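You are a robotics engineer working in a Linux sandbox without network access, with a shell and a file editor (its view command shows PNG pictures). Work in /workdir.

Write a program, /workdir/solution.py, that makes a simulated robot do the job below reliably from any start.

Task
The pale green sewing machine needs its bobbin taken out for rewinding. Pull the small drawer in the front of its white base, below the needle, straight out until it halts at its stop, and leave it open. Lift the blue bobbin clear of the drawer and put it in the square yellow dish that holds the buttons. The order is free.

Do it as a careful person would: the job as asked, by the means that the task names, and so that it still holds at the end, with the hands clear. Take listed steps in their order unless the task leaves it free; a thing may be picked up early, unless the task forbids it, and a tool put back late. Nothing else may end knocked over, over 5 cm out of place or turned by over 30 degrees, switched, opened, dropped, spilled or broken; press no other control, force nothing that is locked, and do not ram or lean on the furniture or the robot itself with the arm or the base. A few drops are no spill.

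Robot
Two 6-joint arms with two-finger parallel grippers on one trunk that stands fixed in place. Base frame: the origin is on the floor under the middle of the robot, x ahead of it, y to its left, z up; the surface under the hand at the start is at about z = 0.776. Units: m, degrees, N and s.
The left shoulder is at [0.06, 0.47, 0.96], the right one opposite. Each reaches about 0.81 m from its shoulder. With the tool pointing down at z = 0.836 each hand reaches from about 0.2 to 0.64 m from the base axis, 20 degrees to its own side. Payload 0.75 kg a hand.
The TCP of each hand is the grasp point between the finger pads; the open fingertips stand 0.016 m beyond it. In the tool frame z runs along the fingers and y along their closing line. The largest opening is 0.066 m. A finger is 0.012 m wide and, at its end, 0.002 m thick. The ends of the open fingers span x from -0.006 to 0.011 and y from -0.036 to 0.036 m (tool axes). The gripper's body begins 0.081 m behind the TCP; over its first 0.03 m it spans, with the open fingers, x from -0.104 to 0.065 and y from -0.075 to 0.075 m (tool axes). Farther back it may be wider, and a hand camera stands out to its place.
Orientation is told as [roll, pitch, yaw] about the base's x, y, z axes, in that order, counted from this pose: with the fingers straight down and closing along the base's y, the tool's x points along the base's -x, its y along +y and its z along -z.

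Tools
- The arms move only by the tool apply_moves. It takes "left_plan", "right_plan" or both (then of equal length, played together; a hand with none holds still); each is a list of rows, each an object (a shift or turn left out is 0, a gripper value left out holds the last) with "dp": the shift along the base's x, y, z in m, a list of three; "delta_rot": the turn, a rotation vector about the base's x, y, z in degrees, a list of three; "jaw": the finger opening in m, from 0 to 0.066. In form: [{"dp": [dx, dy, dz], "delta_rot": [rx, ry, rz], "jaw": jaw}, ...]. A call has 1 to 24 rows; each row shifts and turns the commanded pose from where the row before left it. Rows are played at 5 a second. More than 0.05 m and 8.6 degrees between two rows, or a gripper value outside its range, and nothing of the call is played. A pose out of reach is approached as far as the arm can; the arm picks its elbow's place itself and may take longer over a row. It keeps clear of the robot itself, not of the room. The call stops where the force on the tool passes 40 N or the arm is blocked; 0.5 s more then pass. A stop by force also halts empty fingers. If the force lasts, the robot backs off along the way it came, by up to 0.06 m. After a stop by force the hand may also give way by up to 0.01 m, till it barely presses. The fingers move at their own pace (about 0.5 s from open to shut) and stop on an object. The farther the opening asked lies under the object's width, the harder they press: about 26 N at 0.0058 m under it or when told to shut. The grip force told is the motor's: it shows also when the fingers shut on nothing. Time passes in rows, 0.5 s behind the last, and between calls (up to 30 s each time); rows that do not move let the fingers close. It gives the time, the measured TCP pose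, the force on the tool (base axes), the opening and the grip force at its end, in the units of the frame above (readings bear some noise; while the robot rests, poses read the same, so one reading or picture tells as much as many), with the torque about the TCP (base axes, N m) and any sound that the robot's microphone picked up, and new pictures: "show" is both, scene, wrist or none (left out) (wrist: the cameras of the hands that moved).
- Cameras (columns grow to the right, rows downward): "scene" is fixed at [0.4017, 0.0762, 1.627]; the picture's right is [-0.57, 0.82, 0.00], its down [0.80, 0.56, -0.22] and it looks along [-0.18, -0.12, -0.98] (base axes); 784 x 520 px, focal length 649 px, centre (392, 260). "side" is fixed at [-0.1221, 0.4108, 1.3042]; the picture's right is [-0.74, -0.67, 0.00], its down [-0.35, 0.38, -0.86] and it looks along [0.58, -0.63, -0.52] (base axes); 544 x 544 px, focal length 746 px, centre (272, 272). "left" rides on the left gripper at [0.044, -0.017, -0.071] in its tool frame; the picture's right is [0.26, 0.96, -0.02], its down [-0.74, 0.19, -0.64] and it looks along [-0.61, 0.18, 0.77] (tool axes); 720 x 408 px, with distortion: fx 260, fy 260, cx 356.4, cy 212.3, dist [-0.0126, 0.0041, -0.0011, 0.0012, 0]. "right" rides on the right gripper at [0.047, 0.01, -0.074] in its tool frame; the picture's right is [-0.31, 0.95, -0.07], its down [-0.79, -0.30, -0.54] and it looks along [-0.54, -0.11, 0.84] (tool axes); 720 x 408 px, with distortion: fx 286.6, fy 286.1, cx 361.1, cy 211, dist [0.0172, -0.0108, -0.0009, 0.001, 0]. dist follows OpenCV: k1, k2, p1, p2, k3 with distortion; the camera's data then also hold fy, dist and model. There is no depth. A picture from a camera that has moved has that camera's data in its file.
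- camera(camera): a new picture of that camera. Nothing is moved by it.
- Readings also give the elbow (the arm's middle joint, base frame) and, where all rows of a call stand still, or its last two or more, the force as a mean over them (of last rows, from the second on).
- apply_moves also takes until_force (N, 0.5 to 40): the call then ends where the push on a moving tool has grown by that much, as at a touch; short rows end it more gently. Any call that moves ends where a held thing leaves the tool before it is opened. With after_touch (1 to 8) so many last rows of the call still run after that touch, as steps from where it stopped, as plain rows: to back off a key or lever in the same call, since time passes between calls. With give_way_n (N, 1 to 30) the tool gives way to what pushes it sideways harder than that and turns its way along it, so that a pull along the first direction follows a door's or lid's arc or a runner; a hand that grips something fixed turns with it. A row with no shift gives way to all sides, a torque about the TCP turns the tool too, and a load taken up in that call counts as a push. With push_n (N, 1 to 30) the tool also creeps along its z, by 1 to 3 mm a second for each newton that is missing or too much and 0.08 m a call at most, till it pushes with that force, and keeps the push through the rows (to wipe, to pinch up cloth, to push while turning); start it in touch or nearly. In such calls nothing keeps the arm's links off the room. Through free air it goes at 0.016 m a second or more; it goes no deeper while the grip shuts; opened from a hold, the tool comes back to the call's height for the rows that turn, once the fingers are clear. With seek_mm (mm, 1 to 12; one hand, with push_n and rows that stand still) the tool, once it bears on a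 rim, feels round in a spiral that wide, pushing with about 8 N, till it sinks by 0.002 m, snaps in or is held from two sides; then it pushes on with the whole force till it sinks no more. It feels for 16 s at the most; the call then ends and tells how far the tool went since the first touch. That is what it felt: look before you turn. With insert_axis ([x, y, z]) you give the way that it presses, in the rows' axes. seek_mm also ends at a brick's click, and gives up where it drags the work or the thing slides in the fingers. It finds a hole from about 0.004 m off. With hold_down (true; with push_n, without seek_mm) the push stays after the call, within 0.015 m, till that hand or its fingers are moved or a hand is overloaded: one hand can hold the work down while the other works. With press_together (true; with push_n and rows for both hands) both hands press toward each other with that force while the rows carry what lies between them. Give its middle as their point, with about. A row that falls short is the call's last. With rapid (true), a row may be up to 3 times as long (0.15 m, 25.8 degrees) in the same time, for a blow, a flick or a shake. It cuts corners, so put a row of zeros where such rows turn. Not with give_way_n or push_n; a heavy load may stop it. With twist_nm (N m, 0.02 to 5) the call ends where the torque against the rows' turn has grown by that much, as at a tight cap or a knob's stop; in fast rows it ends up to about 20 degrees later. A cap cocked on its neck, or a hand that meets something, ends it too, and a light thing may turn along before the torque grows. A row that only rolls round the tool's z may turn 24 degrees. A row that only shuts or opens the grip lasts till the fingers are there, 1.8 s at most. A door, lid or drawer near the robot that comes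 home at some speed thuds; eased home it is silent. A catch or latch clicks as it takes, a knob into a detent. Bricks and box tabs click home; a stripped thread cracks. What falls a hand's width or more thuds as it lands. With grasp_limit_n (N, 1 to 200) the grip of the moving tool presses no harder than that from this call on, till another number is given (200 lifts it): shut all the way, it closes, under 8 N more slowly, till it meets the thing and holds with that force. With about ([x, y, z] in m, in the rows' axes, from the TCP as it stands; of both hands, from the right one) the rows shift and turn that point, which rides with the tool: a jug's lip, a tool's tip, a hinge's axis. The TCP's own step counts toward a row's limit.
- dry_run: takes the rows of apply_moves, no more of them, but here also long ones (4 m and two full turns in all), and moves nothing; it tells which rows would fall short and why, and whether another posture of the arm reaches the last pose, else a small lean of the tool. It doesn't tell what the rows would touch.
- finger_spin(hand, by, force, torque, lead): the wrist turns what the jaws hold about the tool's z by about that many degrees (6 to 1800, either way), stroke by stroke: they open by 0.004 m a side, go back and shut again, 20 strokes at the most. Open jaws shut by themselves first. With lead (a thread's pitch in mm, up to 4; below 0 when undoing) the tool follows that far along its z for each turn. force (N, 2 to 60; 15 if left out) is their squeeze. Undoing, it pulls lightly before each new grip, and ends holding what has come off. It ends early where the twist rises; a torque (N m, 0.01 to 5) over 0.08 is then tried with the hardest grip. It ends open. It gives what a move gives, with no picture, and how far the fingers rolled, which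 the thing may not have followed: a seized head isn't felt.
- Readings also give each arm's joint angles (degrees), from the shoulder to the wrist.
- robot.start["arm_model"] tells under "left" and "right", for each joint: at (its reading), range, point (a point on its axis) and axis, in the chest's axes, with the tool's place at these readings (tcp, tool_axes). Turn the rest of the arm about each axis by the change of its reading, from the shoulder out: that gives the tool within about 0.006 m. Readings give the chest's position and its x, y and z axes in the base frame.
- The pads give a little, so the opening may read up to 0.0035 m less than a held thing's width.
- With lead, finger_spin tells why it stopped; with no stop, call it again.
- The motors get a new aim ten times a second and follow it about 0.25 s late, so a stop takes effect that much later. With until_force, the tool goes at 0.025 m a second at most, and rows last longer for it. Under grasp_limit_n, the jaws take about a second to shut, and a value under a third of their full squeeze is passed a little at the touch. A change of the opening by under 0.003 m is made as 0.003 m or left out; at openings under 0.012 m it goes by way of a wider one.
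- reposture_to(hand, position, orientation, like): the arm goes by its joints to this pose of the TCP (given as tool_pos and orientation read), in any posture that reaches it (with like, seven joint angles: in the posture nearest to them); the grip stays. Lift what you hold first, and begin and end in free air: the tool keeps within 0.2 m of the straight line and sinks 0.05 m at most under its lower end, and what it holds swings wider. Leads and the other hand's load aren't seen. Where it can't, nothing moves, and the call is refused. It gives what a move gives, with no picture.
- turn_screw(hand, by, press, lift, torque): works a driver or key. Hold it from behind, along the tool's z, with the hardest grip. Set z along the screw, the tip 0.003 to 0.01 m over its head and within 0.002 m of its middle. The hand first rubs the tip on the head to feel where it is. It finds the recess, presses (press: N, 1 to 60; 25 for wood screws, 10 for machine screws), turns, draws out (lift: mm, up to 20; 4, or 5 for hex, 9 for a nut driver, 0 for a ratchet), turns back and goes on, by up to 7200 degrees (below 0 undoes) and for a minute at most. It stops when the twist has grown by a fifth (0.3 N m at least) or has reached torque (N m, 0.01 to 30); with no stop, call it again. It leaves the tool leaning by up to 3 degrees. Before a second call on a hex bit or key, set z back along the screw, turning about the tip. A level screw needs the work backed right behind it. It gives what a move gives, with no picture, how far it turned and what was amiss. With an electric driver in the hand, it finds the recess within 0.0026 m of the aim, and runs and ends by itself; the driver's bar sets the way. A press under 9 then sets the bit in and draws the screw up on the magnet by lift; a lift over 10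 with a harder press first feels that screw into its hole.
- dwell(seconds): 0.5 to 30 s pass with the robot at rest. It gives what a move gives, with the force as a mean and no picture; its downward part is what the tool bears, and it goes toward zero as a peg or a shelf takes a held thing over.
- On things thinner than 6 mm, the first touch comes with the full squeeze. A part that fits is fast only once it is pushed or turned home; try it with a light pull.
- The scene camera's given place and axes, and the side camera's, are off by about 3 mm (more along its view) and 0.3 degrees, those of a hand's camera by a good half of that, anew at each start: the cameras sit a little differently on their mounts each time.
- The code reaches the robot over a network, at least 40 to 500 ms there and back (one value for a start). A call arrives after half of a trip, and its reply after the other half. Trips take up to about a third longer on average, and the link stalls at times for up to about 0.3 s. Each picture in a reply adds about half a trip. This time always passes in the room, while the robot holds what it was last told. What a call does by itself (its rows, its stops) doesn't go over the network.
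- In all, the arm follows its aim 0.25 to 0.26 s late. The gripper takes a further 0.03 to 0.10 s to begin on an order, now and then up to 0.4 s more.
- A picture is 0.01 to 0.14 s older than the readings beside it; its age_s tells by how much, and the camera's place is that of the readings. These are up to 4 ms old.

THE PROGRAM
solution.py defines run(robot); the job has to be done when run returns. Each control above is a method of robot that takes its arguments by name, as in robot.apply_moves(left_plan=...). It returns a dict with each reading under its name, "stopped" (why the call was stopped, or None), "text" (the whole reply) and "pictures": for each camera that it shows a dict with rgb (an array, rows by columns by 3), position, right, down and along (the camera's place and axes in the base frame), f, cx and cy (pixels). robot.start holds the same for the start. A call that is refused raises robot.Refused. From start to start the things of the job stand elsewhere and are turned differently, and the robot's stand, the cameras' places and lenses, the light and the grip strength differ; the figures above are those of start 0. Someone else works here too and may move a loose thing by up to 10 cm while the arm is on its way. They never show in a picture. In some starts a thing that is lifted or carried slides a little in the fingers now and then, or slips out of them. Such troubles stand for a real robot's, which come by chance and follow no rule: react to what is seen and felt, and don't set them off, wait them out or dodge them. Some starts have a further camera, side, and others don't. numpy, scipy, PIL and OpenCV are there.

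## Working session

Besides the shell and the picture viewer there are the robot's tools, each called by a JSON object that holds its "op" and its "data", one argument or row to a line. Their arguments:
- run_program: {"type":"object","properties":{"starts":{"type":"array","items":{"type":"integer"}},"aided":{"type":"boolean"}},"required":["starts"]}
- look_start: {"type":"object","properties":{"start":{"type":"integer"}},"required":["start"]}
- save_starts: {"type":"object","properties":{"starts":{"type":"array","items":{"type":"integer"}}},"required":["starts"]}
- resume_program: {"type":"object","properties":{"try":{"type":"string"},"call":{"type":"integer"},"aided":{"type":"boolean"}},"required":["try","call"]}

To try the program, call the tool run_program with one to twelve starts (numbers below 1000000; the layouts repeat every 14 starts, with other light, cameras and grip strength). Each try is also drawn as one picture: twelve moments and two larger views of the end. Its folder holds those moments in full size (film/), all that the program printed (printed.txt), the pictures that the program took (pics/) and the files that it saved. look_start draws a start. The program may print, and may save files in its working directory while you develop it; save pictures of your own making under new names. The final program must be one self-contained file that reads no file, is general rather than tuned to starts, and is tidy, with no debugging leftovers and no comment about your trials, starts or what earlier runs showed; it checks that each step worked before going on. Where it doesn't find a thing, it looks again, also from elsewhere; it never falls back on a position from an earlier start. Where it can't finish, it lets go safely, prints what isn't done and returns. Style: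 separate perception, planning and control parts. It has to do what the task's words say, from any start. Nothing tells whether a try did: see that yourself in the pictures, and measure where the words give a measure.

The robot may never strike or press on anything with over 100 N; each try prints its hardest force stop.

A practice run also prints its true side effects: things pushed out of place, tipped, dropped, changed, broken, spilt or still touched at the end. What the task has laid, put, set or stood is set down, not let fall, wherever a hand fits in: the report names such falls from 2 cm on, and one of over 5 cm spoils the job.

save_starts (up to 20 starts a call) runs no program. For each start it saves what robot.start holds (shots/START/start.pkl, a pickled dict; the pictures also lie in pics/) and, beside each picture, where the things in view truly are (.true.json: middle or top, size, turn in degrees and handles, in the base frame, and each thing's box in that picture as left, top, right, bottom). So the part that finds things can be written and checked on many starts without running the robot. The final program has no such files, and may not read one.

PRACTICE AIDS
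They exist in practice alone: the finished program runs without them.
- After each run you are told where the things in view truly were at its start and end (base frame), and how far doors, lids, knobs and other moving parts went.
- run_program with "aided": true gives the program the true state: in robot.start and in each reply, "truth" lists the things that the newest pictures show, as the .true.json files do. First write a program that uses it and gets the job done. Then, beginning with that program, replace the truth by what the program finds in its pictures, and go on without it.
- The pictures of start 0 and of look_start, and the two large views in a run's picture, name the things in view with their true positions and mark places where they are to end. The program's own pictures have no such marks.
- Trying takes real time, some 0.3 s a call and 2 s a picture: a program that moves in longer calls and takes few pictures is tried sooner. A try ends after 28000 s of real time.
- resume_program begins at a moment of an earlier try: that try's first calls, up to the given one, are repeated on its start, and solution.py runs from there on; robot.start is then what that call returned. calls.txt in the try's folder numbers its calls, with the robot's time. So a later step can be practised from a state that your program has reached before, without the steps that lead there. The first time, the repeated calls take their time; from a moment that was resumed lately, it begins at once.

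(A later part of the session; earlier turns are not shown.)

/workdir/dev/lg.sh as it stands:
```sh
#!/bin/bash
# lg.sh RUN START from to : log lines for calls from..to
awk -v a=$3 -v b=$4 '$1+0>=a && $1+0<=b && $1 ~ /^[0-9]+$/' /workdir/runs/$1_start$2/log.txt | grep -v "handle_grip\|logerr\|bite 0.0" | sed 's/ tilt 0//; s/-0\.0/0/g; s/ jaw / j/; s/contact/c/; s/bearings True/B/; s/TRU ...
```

View /workdir/dev/a.png

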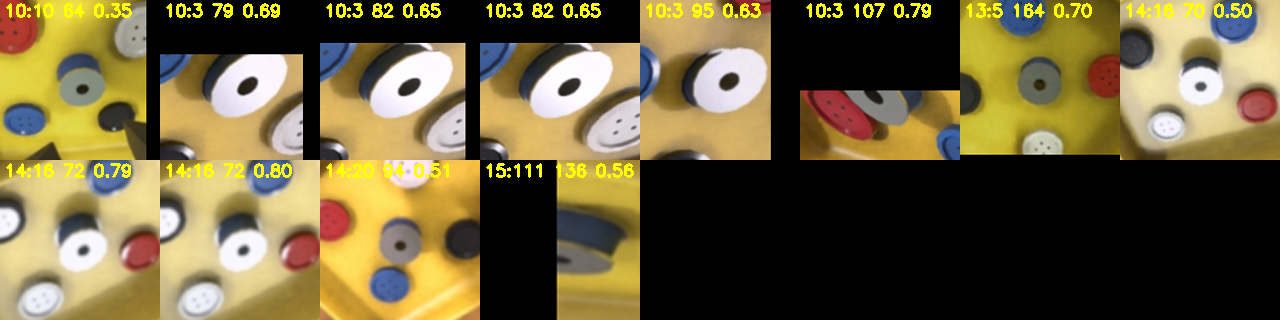

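{"op": "run_program", "data": {
  "starts": [312,313,315,316,317,318],
  "aided": true
}}

```text
start 312: the program ran to its end; ended at 205 s after 79 calls; force stops 0; side effects: none; picture: runs/027_start312/film.png
truly, at the start (base frame, m): sewing machine bobbin drawer middle [0.471, 0.005, 0.801], slid to 0.0 (shut 0.0, open 0.055); fitted bobbin middle [0.47, 0.009, 0.802], turned 177.0 degrees; button saucer top [0.338, -0.102, 0.785], turned -57.0 degrees; sewing machine start button middle [0.464, -0.241, 0.881], slid to -0.0 (shut 0.0, open 0.003); sewing machine bobbin winder middle [0.532, -0.263, 1.059], slid to 0.0 (shut 0.0, open 0.02); sewing machine power switch middle [0.451, -0.295, 0.878], turned to -0.0 degrees (shut 0.0, open 36.0); sewing machine hand wheel middle [0.516, -0.346, 0.991], turned to 0.0 degrees (shut 0.0, open 360.0); sewing machine middle [0.534, -0.127, 0.923], turned -96.0 degrees; sewing button middle [0.329, -0.138, 0.788], turned -57.0 degrees; sewing button middle [0.372, -0.11, 0.788], turned -57.0 degrees; button saucer middle [0.338, -0.102, 0.792], turned -57.0 degrees; sewing button middle [0.303, -0.093, 0.788], turned -57.0 degrees; sewing button middle [0.346, -0.066, 0.788], turned -57.0 degrees; sewing machine needle bar middle [0.541, -0.003, 0.898], slid to -0.0 (shut 0.0, open 0.012); sewing machine presser foot middle [0.566, 0.037, 0.898], slid to 0.0 (shut 0.0, open 0.012); thread spool middle [0.348, -0.42, 0.803], turned 84.0 degrees
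truly, at the end (base frame, m): sewing machine bobbin drawer middle [0.416, 0.01, 0.801], slid to 0.055 (shut 0.0, open 0.055); fitted bobbin middle [0.34, -0.103, 0.791], turned 103.0 degrees; button saucer top [0.339, -0.103, 0.785], turned -57.0 degrees; thread spool middle [0.348, -0.42, 0.803], turned 84.0 degrees; empty bobbin middle [0.362, -0.482, 0.787], turned 84.0 degrees; sewing machine hand wheel middle [0.516, -0.346, 0.991], turned to 0.0 degrees (shut 0.0, open 360.0); denim patch middle [0.462, 0.244, 0.783], its own corners [[0.533, 0.173, 0.784], [0.532, 0.311, 0.783], [0.394, 0.313, 0.783], [0.396, 0.176, 0.784]], 100% lying open; sewing machine power switch middle [0.451, -0.295, 0.878], turned to -0.0 degrees (shut 0.0, open 36.0); sewing machine bobbin winder middle [0.532, -0.263, 1.059], slid to 0.0 (shut 0.0, open 0.02); water distiller start button middle [0.33, -0.845, 0.884], slid to -0.0 (shut 0.0, open 0.003); sewing machine start button middle [0.464, -0.241, 0.881], slid to -0.0 (shut 0.0, open 0.003); handkerchief middle [0.515, 0.45, 0.782], its own corners [[0.595, 0.331, 0.784], [0.634, 0.524, 0.782], [0.44, 0.564, 0.784], [0.401, 0.371, 0.784]], 100% lying open; sewing machine presser foot middle [0.566, 0.037, 0.898], slid to 0.0 (shut 0.0, open 0.012); sewing machine needle bar middle [0.541, -0.003, 0.898], slid to -0.0 (shut 0.0, open 0.012); distilled water jug middle [0.376, -0.913, 0.927], turned 104.0 degrees; sewing button middle [0.347, -0.067, 0.788], turned -57.0 degrees
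truly, parts that move: sewing machine bobbin drawer slides from 0 (shut) to 55 (open) mm: 0 at the start, 0 to 55 on the way, 55 at the end; sewing machine start button slides from 0 (shut) to 3 (open) mm: -0 at the start, -0 to -0 on the way, -0 at the end; sewing machine bobbin winder slides from 0 (shut) to 20 (open) mm: 0 at the start, 0 to 0 on the way, 0 at the end; sewing machine power switch turns from 0 (shut) to 36 (open) degrees: -0 at the start, -0 to -0 on the way, -0 at the end; sewing machine hand wheel turns from 0 (shut) to 360 (open) degrees: 0 at the start, 0 to 0 on the way, 0 at the end; sewing machine needle bar slides from 0 (shut) to 12 (open) mm: -0 at the start, -0 to -0 on the way, -0 at the end; sewing machine presser foot slides from 0 (shut) to 12 (open) mm: 0 at the start, 0 to 0 on the way, 0 at the end; water distiller start button slides from 0 (shut) to 3 (open) mm: -0 at the start, -0 to -0 on the way, -0 at the end
Done: the drawer is open to its stop and the bobbin lies in the dish.

start 313: the program ran to its end; ended at 345 s after 147 calls; force stops 0; side effects: none; picture: runs/027_start313/film.png
truly, at the start (base frame, m): sewing machine bobbin drawer middle [0.472, 0.058, 0.792], slid to 0.0 (shut 0.0, open 0.055); fitted bobbin middle [0.481, 0.071, 0.793], turned 6.0 degrees; button saucer top [0.35, -0.195, 0.776], turned 163.0 degrees; sewing machine presser foot middle [0.568, 0.092, 0.889], slid to 0.0 (shut 0.0, open 0.012); sewing machine needle bar middle [0.543, 0.052, 0.889], slid to -0.0 (shut 0.0, open 0.012); denim patch middle [0.459, 0.297, 0.774], its own corners [[0.532, 0.227, 0.775], [0.527, 0.365, 0.774], [0.39, 0.365, 0.774], [0.395, 0.228, 0.775]], 100% lying open; sewing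 machine bobbin winder middle [0.539, -0.208, 1.05], slid to 0.0 (shut 0.0, open 0.02); sewing machine start button middle [0.471, -0.188, 0.872], slid to -0.0 (shut 0.0, open 0.003); sewing button middle [0.333, -0.161, 0.779], turned 163.0 degrees; sewing machine power switch middle [0.459, -0.242, 0.869], turned to -0.0 degrees (shut 0.0, open 36.0); sewing button middle [0.318, -0.211, 0.779], turned 163.0 degrees; button saucer middle [0.35, -0.195, 0.783], turned 163.0 degrees; sewing button middle [0.384, -0.179, 0.779], turned 163.0 degrees; sewing machine hand wheel middle [0.525, -0.291, 0.982], turned to 0.0 degrees (shut 0.0, open 360.0); sewing machine middle [0.538, -0.073, 0.914], turned -95.0 degrees; sewing button middle [0.367, -0.229, 0.779], turned 163.0 degrees
truly, at the end (base frame, m): sewing machine bobbin drawer middle [0.418, 0.063, 0.792], slid to 0.0545 (shut 0.0, open 0.055); fitted bobbin middle [0.354, -0.195, 0.782], turned -100.0 degrees; button saucer top [0.353, -0.193, 0.776], turned 163.0 degrees; thread spool middle [0.358, -0.369, 0.794], turned 85.0 degrees; empty bobbin middle [0.373, -0.43, 0.778], turned 85.0 degrees; sewing machine hand wheel middle [0.525, -0.291, 0.982], turned to 0.0 degrees (shut 0.0, open 360.0); denim patch middle [0.459, 0.297, 0.774], its own corners [[0.532, 0.227, 0.775], [0.527, 0.365, 0.774], [0.39, 0.365, 0.774], [0.395, 0.228, 0.775]], 100% lying open; sewing machine power switch middle [0.459, -0.242, 0.869], turned to -0.0 degrees (shut 0.0, open 36.0); sewing machine bobbin winder middle [0.539, -0.208, 1.05], slid to 0.0 (shut 0.0, open 0.02); water distiller start button middle [0.349, -0.795, 0.875], slid to -0.0 (shut 0.0, open 0.003); sewing button middle [0.37, -0.228, 0.779], turned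 163.0 degrees; sewing button middle [0.321, -0.21, 0.779], turned 163.0 degrees; sewing machine start button middle [0.471, -0.188, 0.872], slid to -0.0 (shut 0.0, open 0.003); button saucer middle [0.353, -0.193, 0.783], turned 163.0 degrees; sewing machine presser foot middle [0.568, 0.092, 0.889], slid to 0.0 (shut 0.0, open 0.012); sewing button middle [0.387, -0.178, 0.779], turned 163.0 degrees
truly, parts that move: sewing machine bobbin drawer slides from 0 (shut) to 55 (open) mm: 0 at the start, 0 to 55 on the way, 54.5 at the end; sewing machine presser foot slides from 0 (shut) to 12 (open) mm: 0 at the start, 0 to 0 on the way, 0 at the end; sewing machine needle bar slides from 0 (shut) to 12 (open) mm: -0 at the start, -0 to -0 on the way, -0 at the end; sewing machine bobbin winder slides from 0 (shut) to 20 (open) mm: 0 at the start, 0 to 0 on the way, 0 at the end; sewing machine start button slides from 0 (shut) to 3 (open) mm: -0 at the start, -0 to -0 on the way, -0 at the end; sewing machine power switch turns from 0 (shut) to 36 (open) degrees: -0 at the start, -0 to -0 on the way, -0 at the end; sewing machine hand wheel turns from 0 (shut) to 360 (open) degrees: 0 at the start, 0 to 0 on the way, 0 at the end; water distiller start button slides from 0 (shut) to 3 (open) mm: -0 at the start, -0 to -0 on the way, -0 at the end
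Setback: the fingers missed the bobbin
Done: the drawer is open to its stop and the bobbin lies in the dish.

start 315: the program ran to its end; ended at 518 s after 221 calls; force stops 0; side effects: none; picture: runs/027_start315/film.png
truly, at the start (base frame, m): sewing machine bobbin drawer middle [0.496, 0.08, 0.8], slid to 0.0 (shut 0.0, open 0.055); button saucer top [0.41, -0.177, 0.784], turned 6.0 degrees; sewing button middle [0.384, -0.155, 0.786], turned 6.0 degrees; sewing button middle [0.388, -0.202, 0.786], turned 6.0 degrees; button saucer middle [0.41, -0.177, 0.791], turned 6.0 degrees; sewing button middle [0.431, -0.153, 0.786], turned 6.0 degrees; sewing machine start button middle [0.531, -0.163, 0.88], slid to -0.0 (shut 0.0, open 0.003); sewing button middle [0.436, -0.199, 0.786], turned 6.0 degrees; sewing machine power switch middle [0.528, -0.218, 0.877], turned to -0.0 degrees (shut 0.0, open 36.0); sewing machine presser foot middle [0.585, 0.129, 0.897], slid to 0.0 (shut 0.0, open 0.012); sewing machine needle bar middle [0.567, 0.085, 0.897], slid to -0.0 (shut 0.0, open 0.012); sewing machine middle [0.581, -0.039, 0.922], turned -86.0 degrees; denim patch middle [0.446, 0.315, 0.782], its own corners [[0.529, 0.257, 0.783], [0.503, 0.392, 0.782], [0.368, 0.371, 0.782], [0.393, 0.236, 0.783]], 100% lying open; sewing machine bobbin winder middle [0.602, -0.173, 1.058], slid to 0.0 (shut 0.0, open 0.02); sewing machine hand wheel middle [0.601, -0.257, 0.99], turned to 0.0 degrees (shut 0.0, open 360.0); thread spool middle [0.448, -0.359, 0.804], turned 94.0 degrees
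truly, at the end (base frame, m): sewing machine bobbin drawer middle [0.441, 0.076, 0.8], slid to 0.055 (shut 0.0, open 0.055); fitted bobbin middle [0.419, -0.176, 0.79], turned -121.0 degrees; button saucer top [0.411, -0.177, 0.784], turned 6.0 degrees; thread spool middle [0.448, -0.359, 0.804], turned 94.0 degrees; denim patch middle [0.446, 0.315, 0.782], its own corners [[0.529, 0.257, 0.783], [0.503, 0.392, 0.782], [0.368, 0.371, 0.782], [0.393, 0.236, 0.783]], 100% lying open; empty bobbin middle [0.472, -0.418, 0.786], turned 94.0 degrees; handkerchief middle [0.463, 0.526, 0.781], its own corners [[0.562, 0.423, 0.782], [0.568, 0.62, 0.781], [0.369, 0.626, 0.783], [0.364, 0.429, 0.783]], 100% lying open; sewing machine hand wheel middle [0.601, -0.257, 0.99], turned to 0.0 degrees (shut 0.0, open 360.0); sewing machine power switch middle [0.528, -0.218, 0.877], turned to -0.0 degrees (shut 0.0, open 36.0); sewing button middle [0.389, -0.201, 0.786], turned 6.0 degrees; sewing button middle [0.437, -0.199, 0.786], turned 6.0 degrees; button saucer middle [0.411, -0.177, 0.791], turned 6.0 degrees; sewing button middle [0.385, -0.154, 0.786], turned 6.0 degrees; sewing machine start button middle [0.531, -0.163, 0.88], slid to -0.0 (shut 0.0, open 0.003); sewing machine presser foot middle [0.585, 0.129, 0.897], slid to 0.0 (shut 0.0, open 0.012); sewing machine bobbin winder middle [0.602, -0.173, 1.058], slid to 0.0 (shut 0.0, open 0.02)
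truly, parts that move: sewing machine bobbin drawer slides from 0 (shut) to 55 (open) mm: 0 at the start, 0 to 55 on the way, 55 at the end; sewing machine start button slides from 0 (shut) to 3 (open) mm: -0 at the start, -0 to -0 on the way, -0 at the end; sewing machine power switch turns from 0 (shut) to 36 (open) degrees: -0 at the start, -0 to -0 on the way, -0 at the end; sewing machine presser foot slides from 0 (shut) to 12 (open) mm: 0 at the start, 0 to 0 on the way, 0 at the end; sewing machine needle bar slides from 0 (shut) to 12 (open) mm: -0 at the start, -0 to -0 on the way, -0 at the end; sewing machine bobbin winder slides from 0 (shut) to 20 (open) mm: 0 at the start, 0 to 0 on the way, 0 at the end; sewing machine hand wheel turns from 0 (shut) to 360 (open) degrees: 0 at the start, 0 to 0 on the way, 0 at the end; yellow buttons drawer slides from 0 (shut) to 115 (open) mm: 0 at the start, 0 to 0 on the way, 0 at the end
Setback: the dish was not found
Setback: the bobbin was lost from sight
Done: the drawer is open to its stop and the bobbin lies in the dish.

start 316: the program ran to its end; ended at 169 s after 74 calls; force stops 0; side effects: none; picture: runs/027_start316/film.png
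truly, at the start (base frame, m): sewing machine bobbin drawer middle [0.507, 0.084, 0.792], slid to 0.0 (shut 0.0, open 0.055); button saucer top [0.43, -0.138, 0.776], turned -176.0 degrees; sewing button middle [0.404, -0.114, 0.778], turned -176.0 degrees; sewing button middle [0.408, -0.163, 0.778], turned -176.0 degrees; button saucer middle [0.43, -0.138, 0.782], turned -176.0 degrees; sewing button middle [0.454, -0.113, 0.778], turned -176.0 degrees; sewing machine start button middle [0.543, -0.159, 0.872], slid to -0.0 (shut 0.0, open 0.003); sewing button middle [0.456, -0.162, 0.778], turned -176.0 degrees; sewing machine power switch middle [0.54, -0.214, 0.869], turned to -0.0 degrees (shut 0.0, open 36.0); sewing machine middle [0.592, -0.035, 0.914], turned -86.0 degrees; sewing machine presser foot middle [0.596, 0.132, 0.889], slid to 0.0 (shut 0.0, open 0.012); sewing machine bobbin winder middle [0.614, -0.169, 1.049], slid to 0.0 (shut 0.0, open 0.02); denim patch middle [0.458, 0.318, 0.774], its own corners [[0.54, 0.26, 0.775], [0.514, 0.396, 0.774], [0.379, 0.374, 0.774], [0.404, 0.24, 0.775]], 100% lying open; sewing machine hand wheel middle [0.613, -0.253, 0.982], turned to 0.0 degrees (shut 0.0, open 360.0); thread spool middle [0.46, -0.356, 0.793], turned 94.0 degrees; empty bobbin middle [0.484, -0.414, 0.778], turned 94.0 degrees
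truly, at the end (base frame, m): sewing machine bobbin drawer middle [0.452, 0.08, 0.792], slid to 0.055 (shut 0.0, open 0.055); fitted bobbin middle [0.433, -0.14, 0.782], turned 35.0 degrees; button saucer top [0.431, -0.139, 0.776], turned -176.0 degrees; thread spool middle [0.46, -0.356, 0.793], turned 94.0 degrees; denim patch middle [0.458, 0.318, 0.774], its own corners [[0.54, 0.26, 0.775], [0.514, 0.396, 0.774], [0.379, 0.374, 0.774], [0.404, 0.24, 0.775]], 100% lying open; empty bobbin middle [0.484, -0.414, 0.778], turned 94.0 degrees; handkerchief middle [0.474, 0.53, 0.773], its own corners [[0.573, 0.427, 0.774], [0.579, 0.624, 0.773], [0.38, 0.63, 0.774], [0.375, 0.433, 0.775]], 100% lying open; sewing machine hand wheel middle [0.613, -0.253, 0.982], turned to 0.0 degrees (shut 0.0, open 360.0); sewing machine power switch middle [0.54, -0.214, 0.869], turned to -0.0 degrees (shut 0.0, open 36.0); sewing button middle [0.409, -0.164, 0.778], turned -176.0 degrees; sewing machine presser foot middle [0.596, 0.132, 0.889], slid to 0.0 (shut 0.0, open 0.012); sewing machine start button middle [0.543, -0.159, 0.872], slid to -0.0 (shut 0.0, open 0.003); sewing machine needle bar middle [0.578, 0.089, 0.889], slid to -0.0 (shut 0.0, open 0.012); sewing button middle [0.457, -0.163, 0.778], turned -176.0 degrees; sewing machine bobbin winder middle [0.614, -0.169, 1.049], slid to 0.0 (shut 0.0, open 0.02); button saucer middle [0.431, -0.139, 0.782], turned -176.0 degrees
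truly, parts that move: sewing machine bobbin drawer slides from 0 (shut) to 55 (open) mm: 0 at the start, 0 to 55 on the way, 55 at the end; sewing machine start button slides from 0 (shut) to 3 (open) mm: -0 at the start, -0 to -0 on the way, -0 at the end; sewing machine power switch turns from 0 (shut) to 36 (open) degrees: -0 at the start, -0 to -0 on the way, -0 at the end; sewing machine presser foot slides from 0 (shut) to 12 (open) mm: 0 at the start, 0 to 0 on the way, 0 at the end; sewing machine bobbin winder slides from 0 (shut) to 20 (open) mm: 0 at the start, 0 to 0 on the way, 0 at the end; sewing machine hand wheel turns from 0 (shut) to 360 (open) degrees: 0 at the start, 0 to 0 on the way, 0 at the end; sewing machine needle bar slides from 0 (shut) to 12 (open) mm: -0 at the start, -0 to -0 on the way, -0 at the end
Done: the drawer is open to its stop and the bobbin lies in the dish.

start 317: the program ran to its end; ended at 269 s after 99 calls; force stops 0; side effects: none; picture: runs/027_start317/film.png
truly, at the start (base frame, m): sewing machine bobbin drawer middle [0.484, 0.081, 0.792], slid to 0.0 (shut 0.0, open 0.055); button saucer top [0.38, -0.114, 0.776], turned -105.0 degrees; sewing button middle [0.363, -0.081, 0.778], turned -105.0 degrees; sewing button middle [0.347, -0.131, 0.778], turned -105.0 degrees; button saucer middle [0.38, -0.114, 0.782], turned -105.0 degrees; sewing button middle [0.413, -0.096, 0.778], turned -105.0 degrees; sewing button middle [0.397, -0.145, 0.778], turned -105.0 degrees; sewing machine start button middle [0.524, -0.161, 0.873], slid to -0.0 (shut 0.0, open 0.003); sewing machine power switch middle [0.521, -0.217, 0.869], turned to -0.0 degrees (shut 0.0, open 36.0); sewing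 machine middle [0.571, -0.036, 0.915], turned -85.0 degrees; sewing machine bobbin winder middle [0.595, -0.17, 1.05], slid to 0.0 (shut 0.0, open 0.02); sewing machine presser foot middle [0.572, 0.131, 0.889], slid to 0.0 (shut 0.0, open 0.012); denim patch middle [0.43, 0.314, 0.774], its own corners [[0.513, 0.258, 0.775], [0.485, 0.393, 0.774], [0.35, 0.369, 0.774], [0.378, 0.235, 0.775]], 100% lying open; sewing machine hand wheel middle [0.596, -0.254, 0.983], turned to 0.0 degrees (shut 0.0, open 360.0); thread spool middle [0.444, -0.359, 0.787], turned 95.0 degrees; handkerchief middle [0.442, 0.527, 0.773], its own corners [[0.544, 0.425, 0.775], [0.545, 0.622, 0.773], [0.347, 0.625, 0.775], [0.345, 0.428, 0.775]], 100% lying open
truly, at the end (base frame, m): sewing machine bobbin drawer middle [0.429, 0.076, 0.792], slid to 0.055 (shut 0.0, open 0.055); fitted bobbin middle [0.381, -0.114, 0.782], turned -156.0 degrees; button saucer top [0.38, -0.115, 0.776], turned -105.0 degrees; denim patch middle [0.43, 0.314, 0.774], its own corners [[0.513, 0.258, 0.775], [0.485, 0.393, 0.774], [0.35, 0.369, 0.774], [0.378, 0.235, 0.775]], 100% lying open; thread spool middle [0.444, -0.359, 0.787], turned 95.0 degrees; empty bobbin middle [0.47, -0.417, 0.778], turned 95.0 degrees; handkerchief middle [0.442, 0.527, 0.773], its own corners [[0.544, 0.425, 0.775], [0.545, 0.622, 0.773], [0.347, 0.625, 0.775], [0.345, 0.428, 0.775]], 100% lying open; sewing machine hand wheel middle [0.596, -0.254, 0.983], turned to 0.0 degrees (shut 0.0, open 360.0); sewing machine power switch middle [0.521, -0.217, 0.869], turned to -0.0 degrees (shut 0.0, open 36.0); sewing machine presser foot middle [0.572, 0.131, 0.889], slid to 0.0 (shut 0.0, open 0.012); sewing machine start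 button middle [0.524, -0.161, 0.873], slid to -0.0 (shut 0.0, open 0.003); sewing machine needle bar middle [0.555, 0.087, 0.89], slid to -0.0 (shut 0.0, open 0.012); sewing machine bobbin winder middle [0.595, -0.17, 1.05], slid to 0.0 (shut 0.0, open 0.02); sewing button middle [0.397, -0.146, 0.778], turned -105.0 degrees; sewing button middle [0.347, -0.132, 0.778], turned -105.0 degrees; water distiller start button middle [0.508, -0.78, 0.876], slid to -0.0 (shut 0.0, open 0.003)
truly, parts that move: sewing machine bobbin drawer slides from 0 (shut) to 55 (open) mm: 0 at the start, 0 to 55 on the way, 55 at the end; sewing machine start button slides from 0 (shut) to 3 (open) mm: -0 at the start, -0 to -0 on the way, -0 at the end; sewing machine power switch turns from 0 (shut) to 36 (open) degrees: -0 at the start, -0 to -0 on the way, -0 at the end; sewing machine bobbin winder slides from 0 (shut) to 20 (open) mm: 0 at the start, 0 to 0 on the way, 0 at the end; sewing machine presser foot slides from 0 (shut) to 12 (open) mm: 0 at the start, 0 to 0 on the way, 0 at the end; sewing machine hand wheel turns from 0 (shut) to 360 (open) degrees: 0 at the start, 0 to 0 on the way, 0 at the end; sewing machine needle bar slides from 0 (shut) to 12 (open) mm: -0 at the start, -0 to -0 on the way, -0 at the end; water distiller start button slides from 0 (shut) to 3 (open) mm: -0 at the start, -0 to -0 on the way, -0 at the end
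Setback: the handle was lost from sight
Done: the drawer is open to its stop and the bobbin lies in the dish.

start 318: the program ran to its end; ended at 266 s after 101 calls; force stops 0; side effects: none; picture: runs/027_start318/film.png
truly, at the start (base frame, m): sewing machine bobbin drawer middle [0.533, 0.014, 0.798], slid to 0.0 (shut 0.0, open 0.055); fitted bobbin middle [0.548, 0.005, 0.799], turned 95.0 degrees; button saucer top [0.418, -0.226, 0.782], turned -119.0 degrees; sewing button middle [0.382, -0.235, 0.784], turned -119.0 degrees; sewing machine start button middle [0.553, -0.231, 0.878], slid to -0.0 (shut 0.0, open 0.003); sewing machine power switch middle [0.546, -0.286, 0.875], turned to -0.0 degrees (shut 0.0, open 36.0); sewing button middle [0.409, -0.191, 0.784], turned -119.0 degrees; button saucer middle [0.418, -0.226, 0.788], turned -119.0 degrees; sewing button middle [0.427, -0.26, 0.784], turned -119.0 degrees; sewing button middle [0.454, -0.217, 0.784], turned -119.0 degrees; sewing machine bobbin winder middle [0.624, -0.246, 1.056], slid to 0.0 (shut 0.0, open 0.02); sewing machine hand wheel middle [0.617, -0.33, 0.988], turned to 0.0 degrees (shut 0.0, open 360.0); sewing machine needle bar middle [0.605, 0.014, 0.895], slid to -0.0 (shut 0.0, open 0.012); sewing machine middle [0.611, -0.111, 0.92], turned -90.0 degrees; sewing machine presser foot middle [0.625, 0.056, 0.895], slid to 0.0 (shut 0.0, open 0.012); denim patch middle [0.499, 0.25, 0.78], its own corners [[0.578, 0.187, 0.781], [0.561, 0.324, 0.78], [0.424, 0.312, 0.78], [0.441, 0.176, 0.781]], 100% lying open
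truly, at the end (base frame, m): sewing machine bobbin drawer middle [0.479, 0.013, 0.798], slid to 0.0548 (shut 0.0, open 0.055); fitted bobbin middle [0.42, -0.223, 0.788], turned 84.0 degrees; button saucer top [0.418, -0.226, 0.782], turned -119.0 degrees; thread spool middle [0.458, -0.422, 0.799], turned 90.0 degrees; empty bobbin middle [0.478, -0.482, 0.784], turned 90.0 degrees; denim patch middle [0.499, 0.25, 0.78], its own corners [[0.578, 0.187, 0.781], [0.561, 0.324, 0.78], [0.424, 0.312, 0.78], [0.441, 0.176, 0.781]], 100% lying open; sewing machine hand wheel middle [0.617, -0.33, 0.988], turned to 0.0 degrees (shut 0.0, open 360.0); sewing machine power switch middle [0.546, -0.286, 0.875], turned to -0.0 degrees (shut 0.0, open 36.0); handkerchief middle [0.529, 0.461, 0.779], its own corners [[0.622, 0.351, 0.781], [0.64, 0.548, 0.779], [0.442, 0.566, 0.781], [0.424, 0.37, 0.781]], 100% lying open; sewing button middle [0.427, -0.26, 0.784], turned -119.0 degrees; sewing button middle [0.383, -0.235, 0.784], turned -119.0 degrees; button saucer middle [0.418, -0.226, 0.788], turned -119.0 degrees; sewing machine start button middle [0.553, -0.231, 0.878], slid to -0.0 (shut 0.0, open 0.003); sewing machine bobbin winder middle [0.624, -0.246, 1.056], slid to 0.0 (shut 0.0, open 0.02); sewing button middle [0.455, -0.216, 0.784], turned -119.0 degrees; sewing button middle [0.41, -0.19, 0.784], turned -119.0 degrees
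truly, parts that move: sewing machine bobbin drawer slides from 0 (shut) to 55 (open) mm: 0 at the start, 0 to 55 on the way, 54.8 at the end; sewing machine start button slides from 0 (shut) to 3 (open) mm: -0 at the start, -0 to -0 on the way, -0 at the end; sewing machine power switch turns from 0 (shut) to 36 (open) degrees: -0 at the start, -0 to -0 on the way, -0 at the end; sewing machine bobbin winder slides from 0 (shut) to 20 (open) mm: 0 at the start, 0 to 0 on the way, 0 at the end; sewing machine hand wheel turns from 0 (shut) to 360 (open) degrees: 0 at the start, 0 to 0 on the way, 0 at the end; sewing machine needle bar slides from 0 (shut) to 12 (open) mm: -0 at the start, -0 to -0 on the way, -0 at the end; sewing machine presser foot slides from 0 (shut) to 12 (open) mm: 0 at the start, 0 to 0 on the way, 0 at the end
Done: the drawer is open to its stop and the bobbin lies in the dish.
```

```bash
cd /workdir && dev/lg.sh 027 315 0 221 | grep -v "urge\|creep\| go \|picture\|B q\|bobbin_grip\|bite\|descended\|open_by" | cut -c1-120; echo; dev/lg.sh 027 317 0 24 | cut -c1-120; cat dev/src/30_dish.py
```

```text
 0 machine ('(483.4 85.5 774.4)', 'err', '(5.3 6.6 -5.6 0.0 0.0 1.0)')
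 0 == survey
 6 machine ('(485.4 87.4 773.4)', 'err', '(7.3 8.6 -6.6 0.0 0.0 1.0)')
 8 dish None T (-84.7 -250.8 11.0)
 8 dish None T (-84.7 -250.8 11.0)
 8 == open_drawer
 23 shut () -> 44.3 32.5 (-17.3 -0.3 22.5)
 36 == find_dish
 37 dish None T (-84.7 -250.8 11.0)
 39 dish None T (-84.7 -250.8 11.0)
 39 dish None T (-84.7 -250.8 11.0)
 41 dish ('(-82.8 -254.2 -2.0)', '(-82.8 -254.2 1.5)', 'c0.45') T (-84.7 -250.8 11.0)
 41 == fetch_bobbin
 45 bobbin (-24.3 -11.0 21.0) up c0.95 T (-24.9 -11.2 21.0)
 50 bobbin (-24.9 -11.5 21.0) up c1.00 T (-24.9 -11.2 21.0)
 55 bobbin (-25.2 -11.8 21.0) up c1.00 T (-24.9 -11.2 21.0)
 59 bobbin (-25.3 -11.4 21.0) up c0.42 T (-24.9 -11.2 21.0)
 65 shut (7,) -> 19.2 4.7 (-26.0 -12.9 31.2)
 70 == fetch_bobbin
 73 bobbin (-15.9 0.9 21.0) up c0.88 T (-16.1 0.2 21.0)
 78 bobbin (-16.5 0.2 21.0) up c1.00 T (-16.1 0.2 21.0)
 80 bobbin (-16.8 0.2 21.0) up c1.00 T (-16.1 0.2 21.0)
 82 bobbin (-17.1 0.5 21.0) up c1.00 T (-16.1 0.2 21.0)
 86 shut (7,) -> 19.5 5.3 (-17.6 -0.1 23.0)
 87 shut () -> 18.6 30.2 (-17.6 0 23.0)
 89 == deliver_bobbin
 93 dish None T (-84.7 -250.8 11.0)
 95 dish None T (-84.7 -250.8 11.0)
 95 dish None T (-84.7 -250.8 11.0)
 97 dish None T (-84.7 -250.8 11.0)
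100 bearings False q -1.00 ext 55.2 T 55.0 jump (0.0 0.0 0.0) (0.0 0.0 0.0)
100 dish None T (-84.7 -250.8 11.0)
103 bearings False q -1.00 ext 55.2 T 55.0 jump (0.0 0.0 0.0) (0.0 0.0 0.0)
103 dish None T (-84.7 -250.8 11.0)
106 bearings False q -1.00 ext 55.2 T 55.0 jump (0.0 0.0 0.0) (0.0 0.0 0.0)
106 dish None T (-84.7 -250.8 11.0)
108 bearings False q -1.00 ext 55.2 T 55.0 jump (0.0 0.0 0.0) (0.0 0.0 0.0)
108 dish None T (-84.7 -250.8 11.0)
108 >> Setback: the dish was not found
110 == find_dish
111 dish None T (-84.7 -250.8 11.0)
113 dish None T (-84.7 -250.8 11.0)
113 dish None T (-84.7 -250.8 11.0)
115 bearings False q -1.00 ext 55.2 T 55.0 jump (0.0 0.0 0.0) (0.0 0.0 0.0)
115 dish None T (-84.7 -250.8 11.0)
117 bearings False q -1.00 ext 55.2 T 55.0 jump (0.0 0.0 0.0) (0.0 0.0 0.0)
117 dish None T (-84.7 -250.8 11.0)
120 bearings False q -1.00 ext 55.2 T 55.0 jump (0.0 0.0 0.0) (0.0 0.0 0.0)
120 dish None T (-84.7 -250.8 11.0)
123 dish ('(-85.1 -257.3 -1.4)', '(-85.1 -257.3 2.1)', 'c0.70') T (-84.7 -250.8 11.0)
123 == deliver_bobbin
126 dish ('(-85.6 -259.6 0)', '(-85.6 -259.6 3.5)', 'c0.31') T (-84.7 -250.8 11.0)
134 == fetch_bobbin
137 bearings False q -1.00 ext 55.3 T 55.0 jump (0.0 0.0 0.0) (0.0 0.0 0.0)
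137 dish ('(-84.2 -258.6 0.3)', '(-84.2 -258.6 3.8)', 'c0.68') T (-84.7 -250.8 11.0)
137 bobbin (-56.4 -179.9 5.8) up c0.93 T (-57.8 -176.4 6.0)
145 bobbin None T (-61.2 -106.0 6.0)
150 bobbin None T (-61.2 -106.0 6.0)
150 >> Setback: the bobbin was lost from sight
154 == fetch_bobbin
156 bearings False q -1.00 ext 61.2 T 55.0 jump (0.0 0.0 0.0) (0.0 0.0 0.0)
156 dish ('(-97.1 -255.0 -1.1)', '(-97.1 -255.0 2.4)', 'c0.73') T (-84.7 -250.8 11.0)
156 bobbin None T (-61.2 -106.0 6.0)
159 bearings False q -1.00 ext 61.2 T 55.0 jump (0.0 0.0 0.0) (0.0 0.0 0.0)
159 dish ('(-96.3 -252.5 -0.9)', '(-96.3 -252.5 2.6)', 'c0.60') T (-84.7 -250.8 11.0)
159 bobbin None T (-61.2 -106.0 6.0)
160 bobbin None T (-61.2 -106.0 6.0)
160 bobbin None T (-61.2 -106.0 6.0)
160 bobbin None T (-61.2 -106.0 6.0)
160 suspects [] T (-61.2 -106.0 6.0)
164 bobbin (-62.5 -107.6 5.8) up c0.97 T (-61.2 -106.0 6.0)
164 bobbin (-62.5 -107.6 5.8) up c0.96 T (-61.2 -106.0 6.0)
164 suspects ['(-62.5 -107.6 5.8) up c0.97', '(-62.5 -107.6 5.8) up c0.96'] T (-61.2 -106.0 6.0)
169 dish None T (-84.7 -250.8 11.0)
169 bobbin (-61.0 -105.9 5.8) up c0.99 T (-61.2 -106.0 6.0)
176 bobbin (-72.7 -109.0 5.8) up c0.96 T (-61.2 -106.0 6.0)
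180 bobbin (-72.8 -108.1 5.8) up c1.00 T (-61.2 -106.0 6.0)
185 bobbin (-72.5 -107.8 5.8) up c1.00 T (-61.2 -106.0 6.0)
195 bobbin (-79.6 -107.6 5.8) up c1.00 T (-61.2 -106.0 6.0)
200 shut (7,) -> 20.5 8.7 (-80.0 -107.9 6.5)
201 shut () -> 19.8 30.8 (-80.0 -107.9 6.5)
203 == deliver_bobbin
205 dish ('(-97.2 -253.2 -1.7)', '(-97.2 -253.2 1.8)', 'c0.37') T (-84.7 -250.8 11.0)
214 == fetch_bobbin
216 bearings False q -1.00 ext 60.9 T 55.0 jump (0.0 0.0 0.0) (0.0 0.0 0.0)
216 dish ('(-97.4 -249.8 -5.0)', '(-115.4 -249.3 -1.5)', 'c0.74') T (-83.7 -250.9 11.0)
216 bobbin (-93.2 -250.5 9.3) up c0.79 T (-75.7 -250.4 10.0)
216 == finish
221 >> Done: the drawer is open to its stop and the bobbin lies in the dish.
221 cpu 73 [[[0.1, 0.1, 0.0, -0.1, -0.1, 0.0], [-0.1, -0.1, -0.1, 0.0, 0.2, 0]], [[0.1, -0.1, -0.1, 0, 0.1, 0.0], [-0.1,

 0 machine ('(465.5 78.1 773.7)', 'err', '(-0.4 -1.1 0.7 0.0 0.0 0.4)')
 0 == survey
 1 urge (-68.6 0.0 0.0) -> (10.9 -10.8 4.7)
 3 urge (-53.2 0.0 23.4) -> (11.4 17.5 1.4)
 6 machine ('(469.3 78.7 769.2)', 'err', '(3.3 -0.6 -3.8 0.0 0.0 0.4)')
 8 dish ('(-102.2 -185.7 0.1)', '(-102.2 -185.7 3.6)', 'c0.76') T (-102.2 -185.2 9.0)
 8 dish None T (-102.2 -185.2 9.0)
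 8 == open_drawer
 8 bobbin_grip L h-172 p-20 r0 j26.2 merit -2.8
 8 bobbin_grip R h15 p30 r4 j26.2 merit -8.8
 10 go l (-83.5 -8.6 109.7) h-0 p-0 r0 miss (-0.7 -0.3 -0.4) j66.0 
 11 picture T (19.9 -1.0 20.0)
 11 B q -1.00 ext 0.7 T 0.0 jump (5.0 4.9 -1.7) (-0.4 2.7 1.3)
 12 go l (-37.9 0.0 67.4) h-0 p30 r0 miss (-1.9 0.2 -1.1) j62.0 
 13 picture T (19.9 -1.0 20.0)
 13 bearings False q -1.00 ext 0.7 T 0.0 jump (0.0 0.0 0.0) (0.0 0.0 0.0)
 14 go l (-54.8 0.2 74.3) h0 p30 r0 miss (0.1 0.5 -1.2) j66.0 
 15 go l (-50.0 -11.8 81.9) h45 p-10 r-15 miss (0.4 0.1 -1.2) j66.0 
 16 picture T (19.9 -1.0 20.0)
 16 B q -1.00 ext 0.0 T 0.0 jump (0 -0.9 0.2) (-0.3 0 0.4)
 16 >> Setback: the handle was lost from sight
 17 creep (-49.3 -12.1 80.5)
 18 open_by (0.007,) -> 66.0 0.0 (-49.3 -12.1 80.5)
 19 == open_drawer
 19 bobbin_grip L h172 p-20 r0 j26.2 merit -2.4
 19 bobbin_grip R h15 p30 r4 j26.2 merit -8.8
 20 go l (-52.1 0.0 75.4) h-0 p30 r0 miss (-0.6 0.2 -0.3) j62.0 
 21 go l (-37.1 0.0 67.4) h-0 p30 r0 miss (-0.6 0.4 -0.8) j62.0 
 22 picture T (19.9 -1.0 20.0)
 22 B q -1.00 ext 0.0 T 0.0 jump (2.2 1.9 1.4) (0.5 -0.6 0.8)
 23 go l (-25.1 0.0 40.4) h-0 p30 r0 miss (0.3 1.2 -0.1) j62.0 
 24 picture T (19.9 -1.0 20.0)
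 24 B q -1.00 ext 0.0 T 0.0 jump (0.3 -0.1 0.1) (0.1 0 0.2)


# --------------------------------------------------------------------------------------
# Perception: the dish
# --------------------------------------------------------------------------------------

@dataclass
class Dish:
    frame: np.ndarray
    side: float
    certainty: float = 0.0
    free_spot: np.ndarray = None

    @property
    def middle(self):
        return self.frame[:3, 3]

    def walls(self):
        """Its four walls as boxes in its own frame."""
        outside = np.array([[-self.side / 2] * 2 + [0], [self.side / 2] * 2 + [DISH_HEIGHT]])
        return walls(outside, outside + [[DISH_WALL], [-DISH_WALL]])

    def holds(self, points):
        return np.abs(apply(inverse(self.frame), points)[..., :2]).max(-1) < self.side / 2


def spot_dish(view):
    """The placing of the dish on the table that best explains the yellow in the view."""
    cell = 4 * MM
    xs, ys = (np.arange(low, high, cell) for low, high in WORK_AREA.T)
    places = grid(xs, ys, [0]).reshape(len(xs), len(ys), 3)

    def from_above(points):
        colours, shown = view.colours(points)
        shown[shown] = ~hidden(view.eye, points[shown], MACHINE + [DRAWER_SPACE])
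        yellow = np.maximum(yellowness(colours), 0) * ramp(warmth(colours), 0.3, 0.5)
        return np.float32(np.dstack([yellow, shown]))

    def at(offset, image):
        shift = np.array([[1, 0, -offset[1] / cell], [0, 1, -offset[0] / cell]])
        return cv2.warpAffine(image, shift, image.shape[1::-1])

    def evidence(image, outward):
        """For a wall at each place: its support, whether it shows, its yellow and the square."""
        inner, outer = at(outward * -6 * MM, image), at(outward * 6 * MM, image)
        yellow, shown = inner[..., :1], inner[..., 1:] + outer[..., 1:] > 1.9
        edge = ramp(yellow - outer[..., :1], 0.04, 0.16) * ramp(yellow, 0.08, 0.18)
        return np.dstack([edge - 0.35, shown, yellow, yellow ** 2]) * shown

    def best_placing(yaw, side, evidences):
        support, shown, yellow, square = np.moveaxis(sum(
            at(side * (outward / 2 + share * np.cross(UP, outward)), image)
            for outward, image in evidences for share in np.linspace(-0.4, 0.4, 8)) / 8, -1, 0)
        uneven = np.sqrt(np.maximum(square * shown / (yellow ** 2 + 1e-6) - 1, 0))
        score = support * ramp(uneven, 0.7, 0.15)
        return Dish(pose(places.reshape(-1, 3)[score.argmax()], turn(UP * yaw)), side, score.max())

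    foot, rim = from_above(places), from_above(places + UP * DISH_HEIGHT)
    spots = []
    for yaw in np.arange(0, 90, 9) * DEG:
        evidences = [(outward, np.where((view.eye - places) @ outward[:, None] > 0,
                                        evidence(foot, outward), evidence(rim, outward)))
                     for outward in circle(4) @ turn(UP * yaw).T]
        spots += [best_placing(yaw, DISH_SIDE * scale, evidences) for scale in (0.92, 1, 1.08)]
    return surest(spots)


def fit_dish(view, dish, known):
    """Fits the dish's place, turn and size to its outline, or gives None if that doesn't fit."""
    edges = []
    shares = np.linspace(-0.42, 0.42, 25)
    for outward in circle(4) @ dish.frame[:3, :3].T:
        along = np.cross(UP, outward)
        foot = dish.middle + dish.side * (outward / 2 + np.outer(shares, along))
        height = 0 if outward @ (view.eye - foot[0]) > 0 else DISH_HEIGHT
        edges.append(Edge(foot + UP * height, along, outward, yellowness))
    outline = Outline(edges)
    side, doubt = (known.side, 0.012) if known else (DISH_SIDE, 0.04)
    local = apply(inverse(dish.frame), outline.points) * [side / dish.side, side / dish.side, 1]
    zoom = max(0.8 * MM * view.focal[0] / np.linalg.norm(view.eye - dish.middle), 1)

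    def frame_of(x):
        return nudged(dish.frame, np.r_[x[:3], UP * x[3]])

    x, on_edge, shown = outline.fit(
        view, lambda x: view.project(apply(frame_of(x), local * (1 + x[4]))),
        np.r_[0, 0, 0, 0, dish.side / side - 1], np.r_[mm(8, 8, 1), 6 * DEG, doubt / 4],
        zoom * np.array([14, 10, 7, 5, 4]), tolerance=2.5 * zoom)
    shown &= ~hidden(view.eye, outline.points, MACHINE + [DRAWER_SPACE])
    each_way = (on_edge & shown).reshape(2, 2, -1).sum((0, 2))
    if each_way.sum() < max(0.7 * shown.sum(), 25 if each_way.min() >= 4 else 36):
        return None
    return Dish(frame_of(x), side * (1 + x[4]), on_edge.mean())


def find_dish(view, known=None):
    """The yellow dish with things in it, with a free place on its floor, or None.

    An earlier finding, if known, tells its size and where it may still be.
    """
    rough = spot_dish(view)
    dish = surest(fit_dish(view, guess, known) for guess in (known, rough) if guess)
    if dish is None or rough.certainty < 0.55:
        return None
    steps = np.arange(-38, 39) * MM
    local = grid(steps, steps, [DISH_FLOOR]).reshape(len(steps), -1, 3)
    colours, shown = view.colours(apply(dish.frame, local + UP * BUTTON_HEIGHT / 2))
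    if shown.mean() < 0.3:
        return None
    yellow = yellowness(colours)
    taken = shown & (yellow < 0.4 * np.percentile(yellow[shown], 70))
    if not 0.02 < taken[shown].mean() < 0.6:
        return None
    room = np.minimum(cv2.distanceTransform(np.uint8(~taken), cv2.DIST_L2, 5) * MM, 18 * MM)
    off_middle = np.linalg.norm(local[..., :2], axis=-1)
    merit = np.where(off_middle < 30 * MM, room - 0.4 * off_middle, -1)
    dish.free_spot = apply(dish.frame, local.reshape(-1, 3)[merit.argmax()])
    return dish
```

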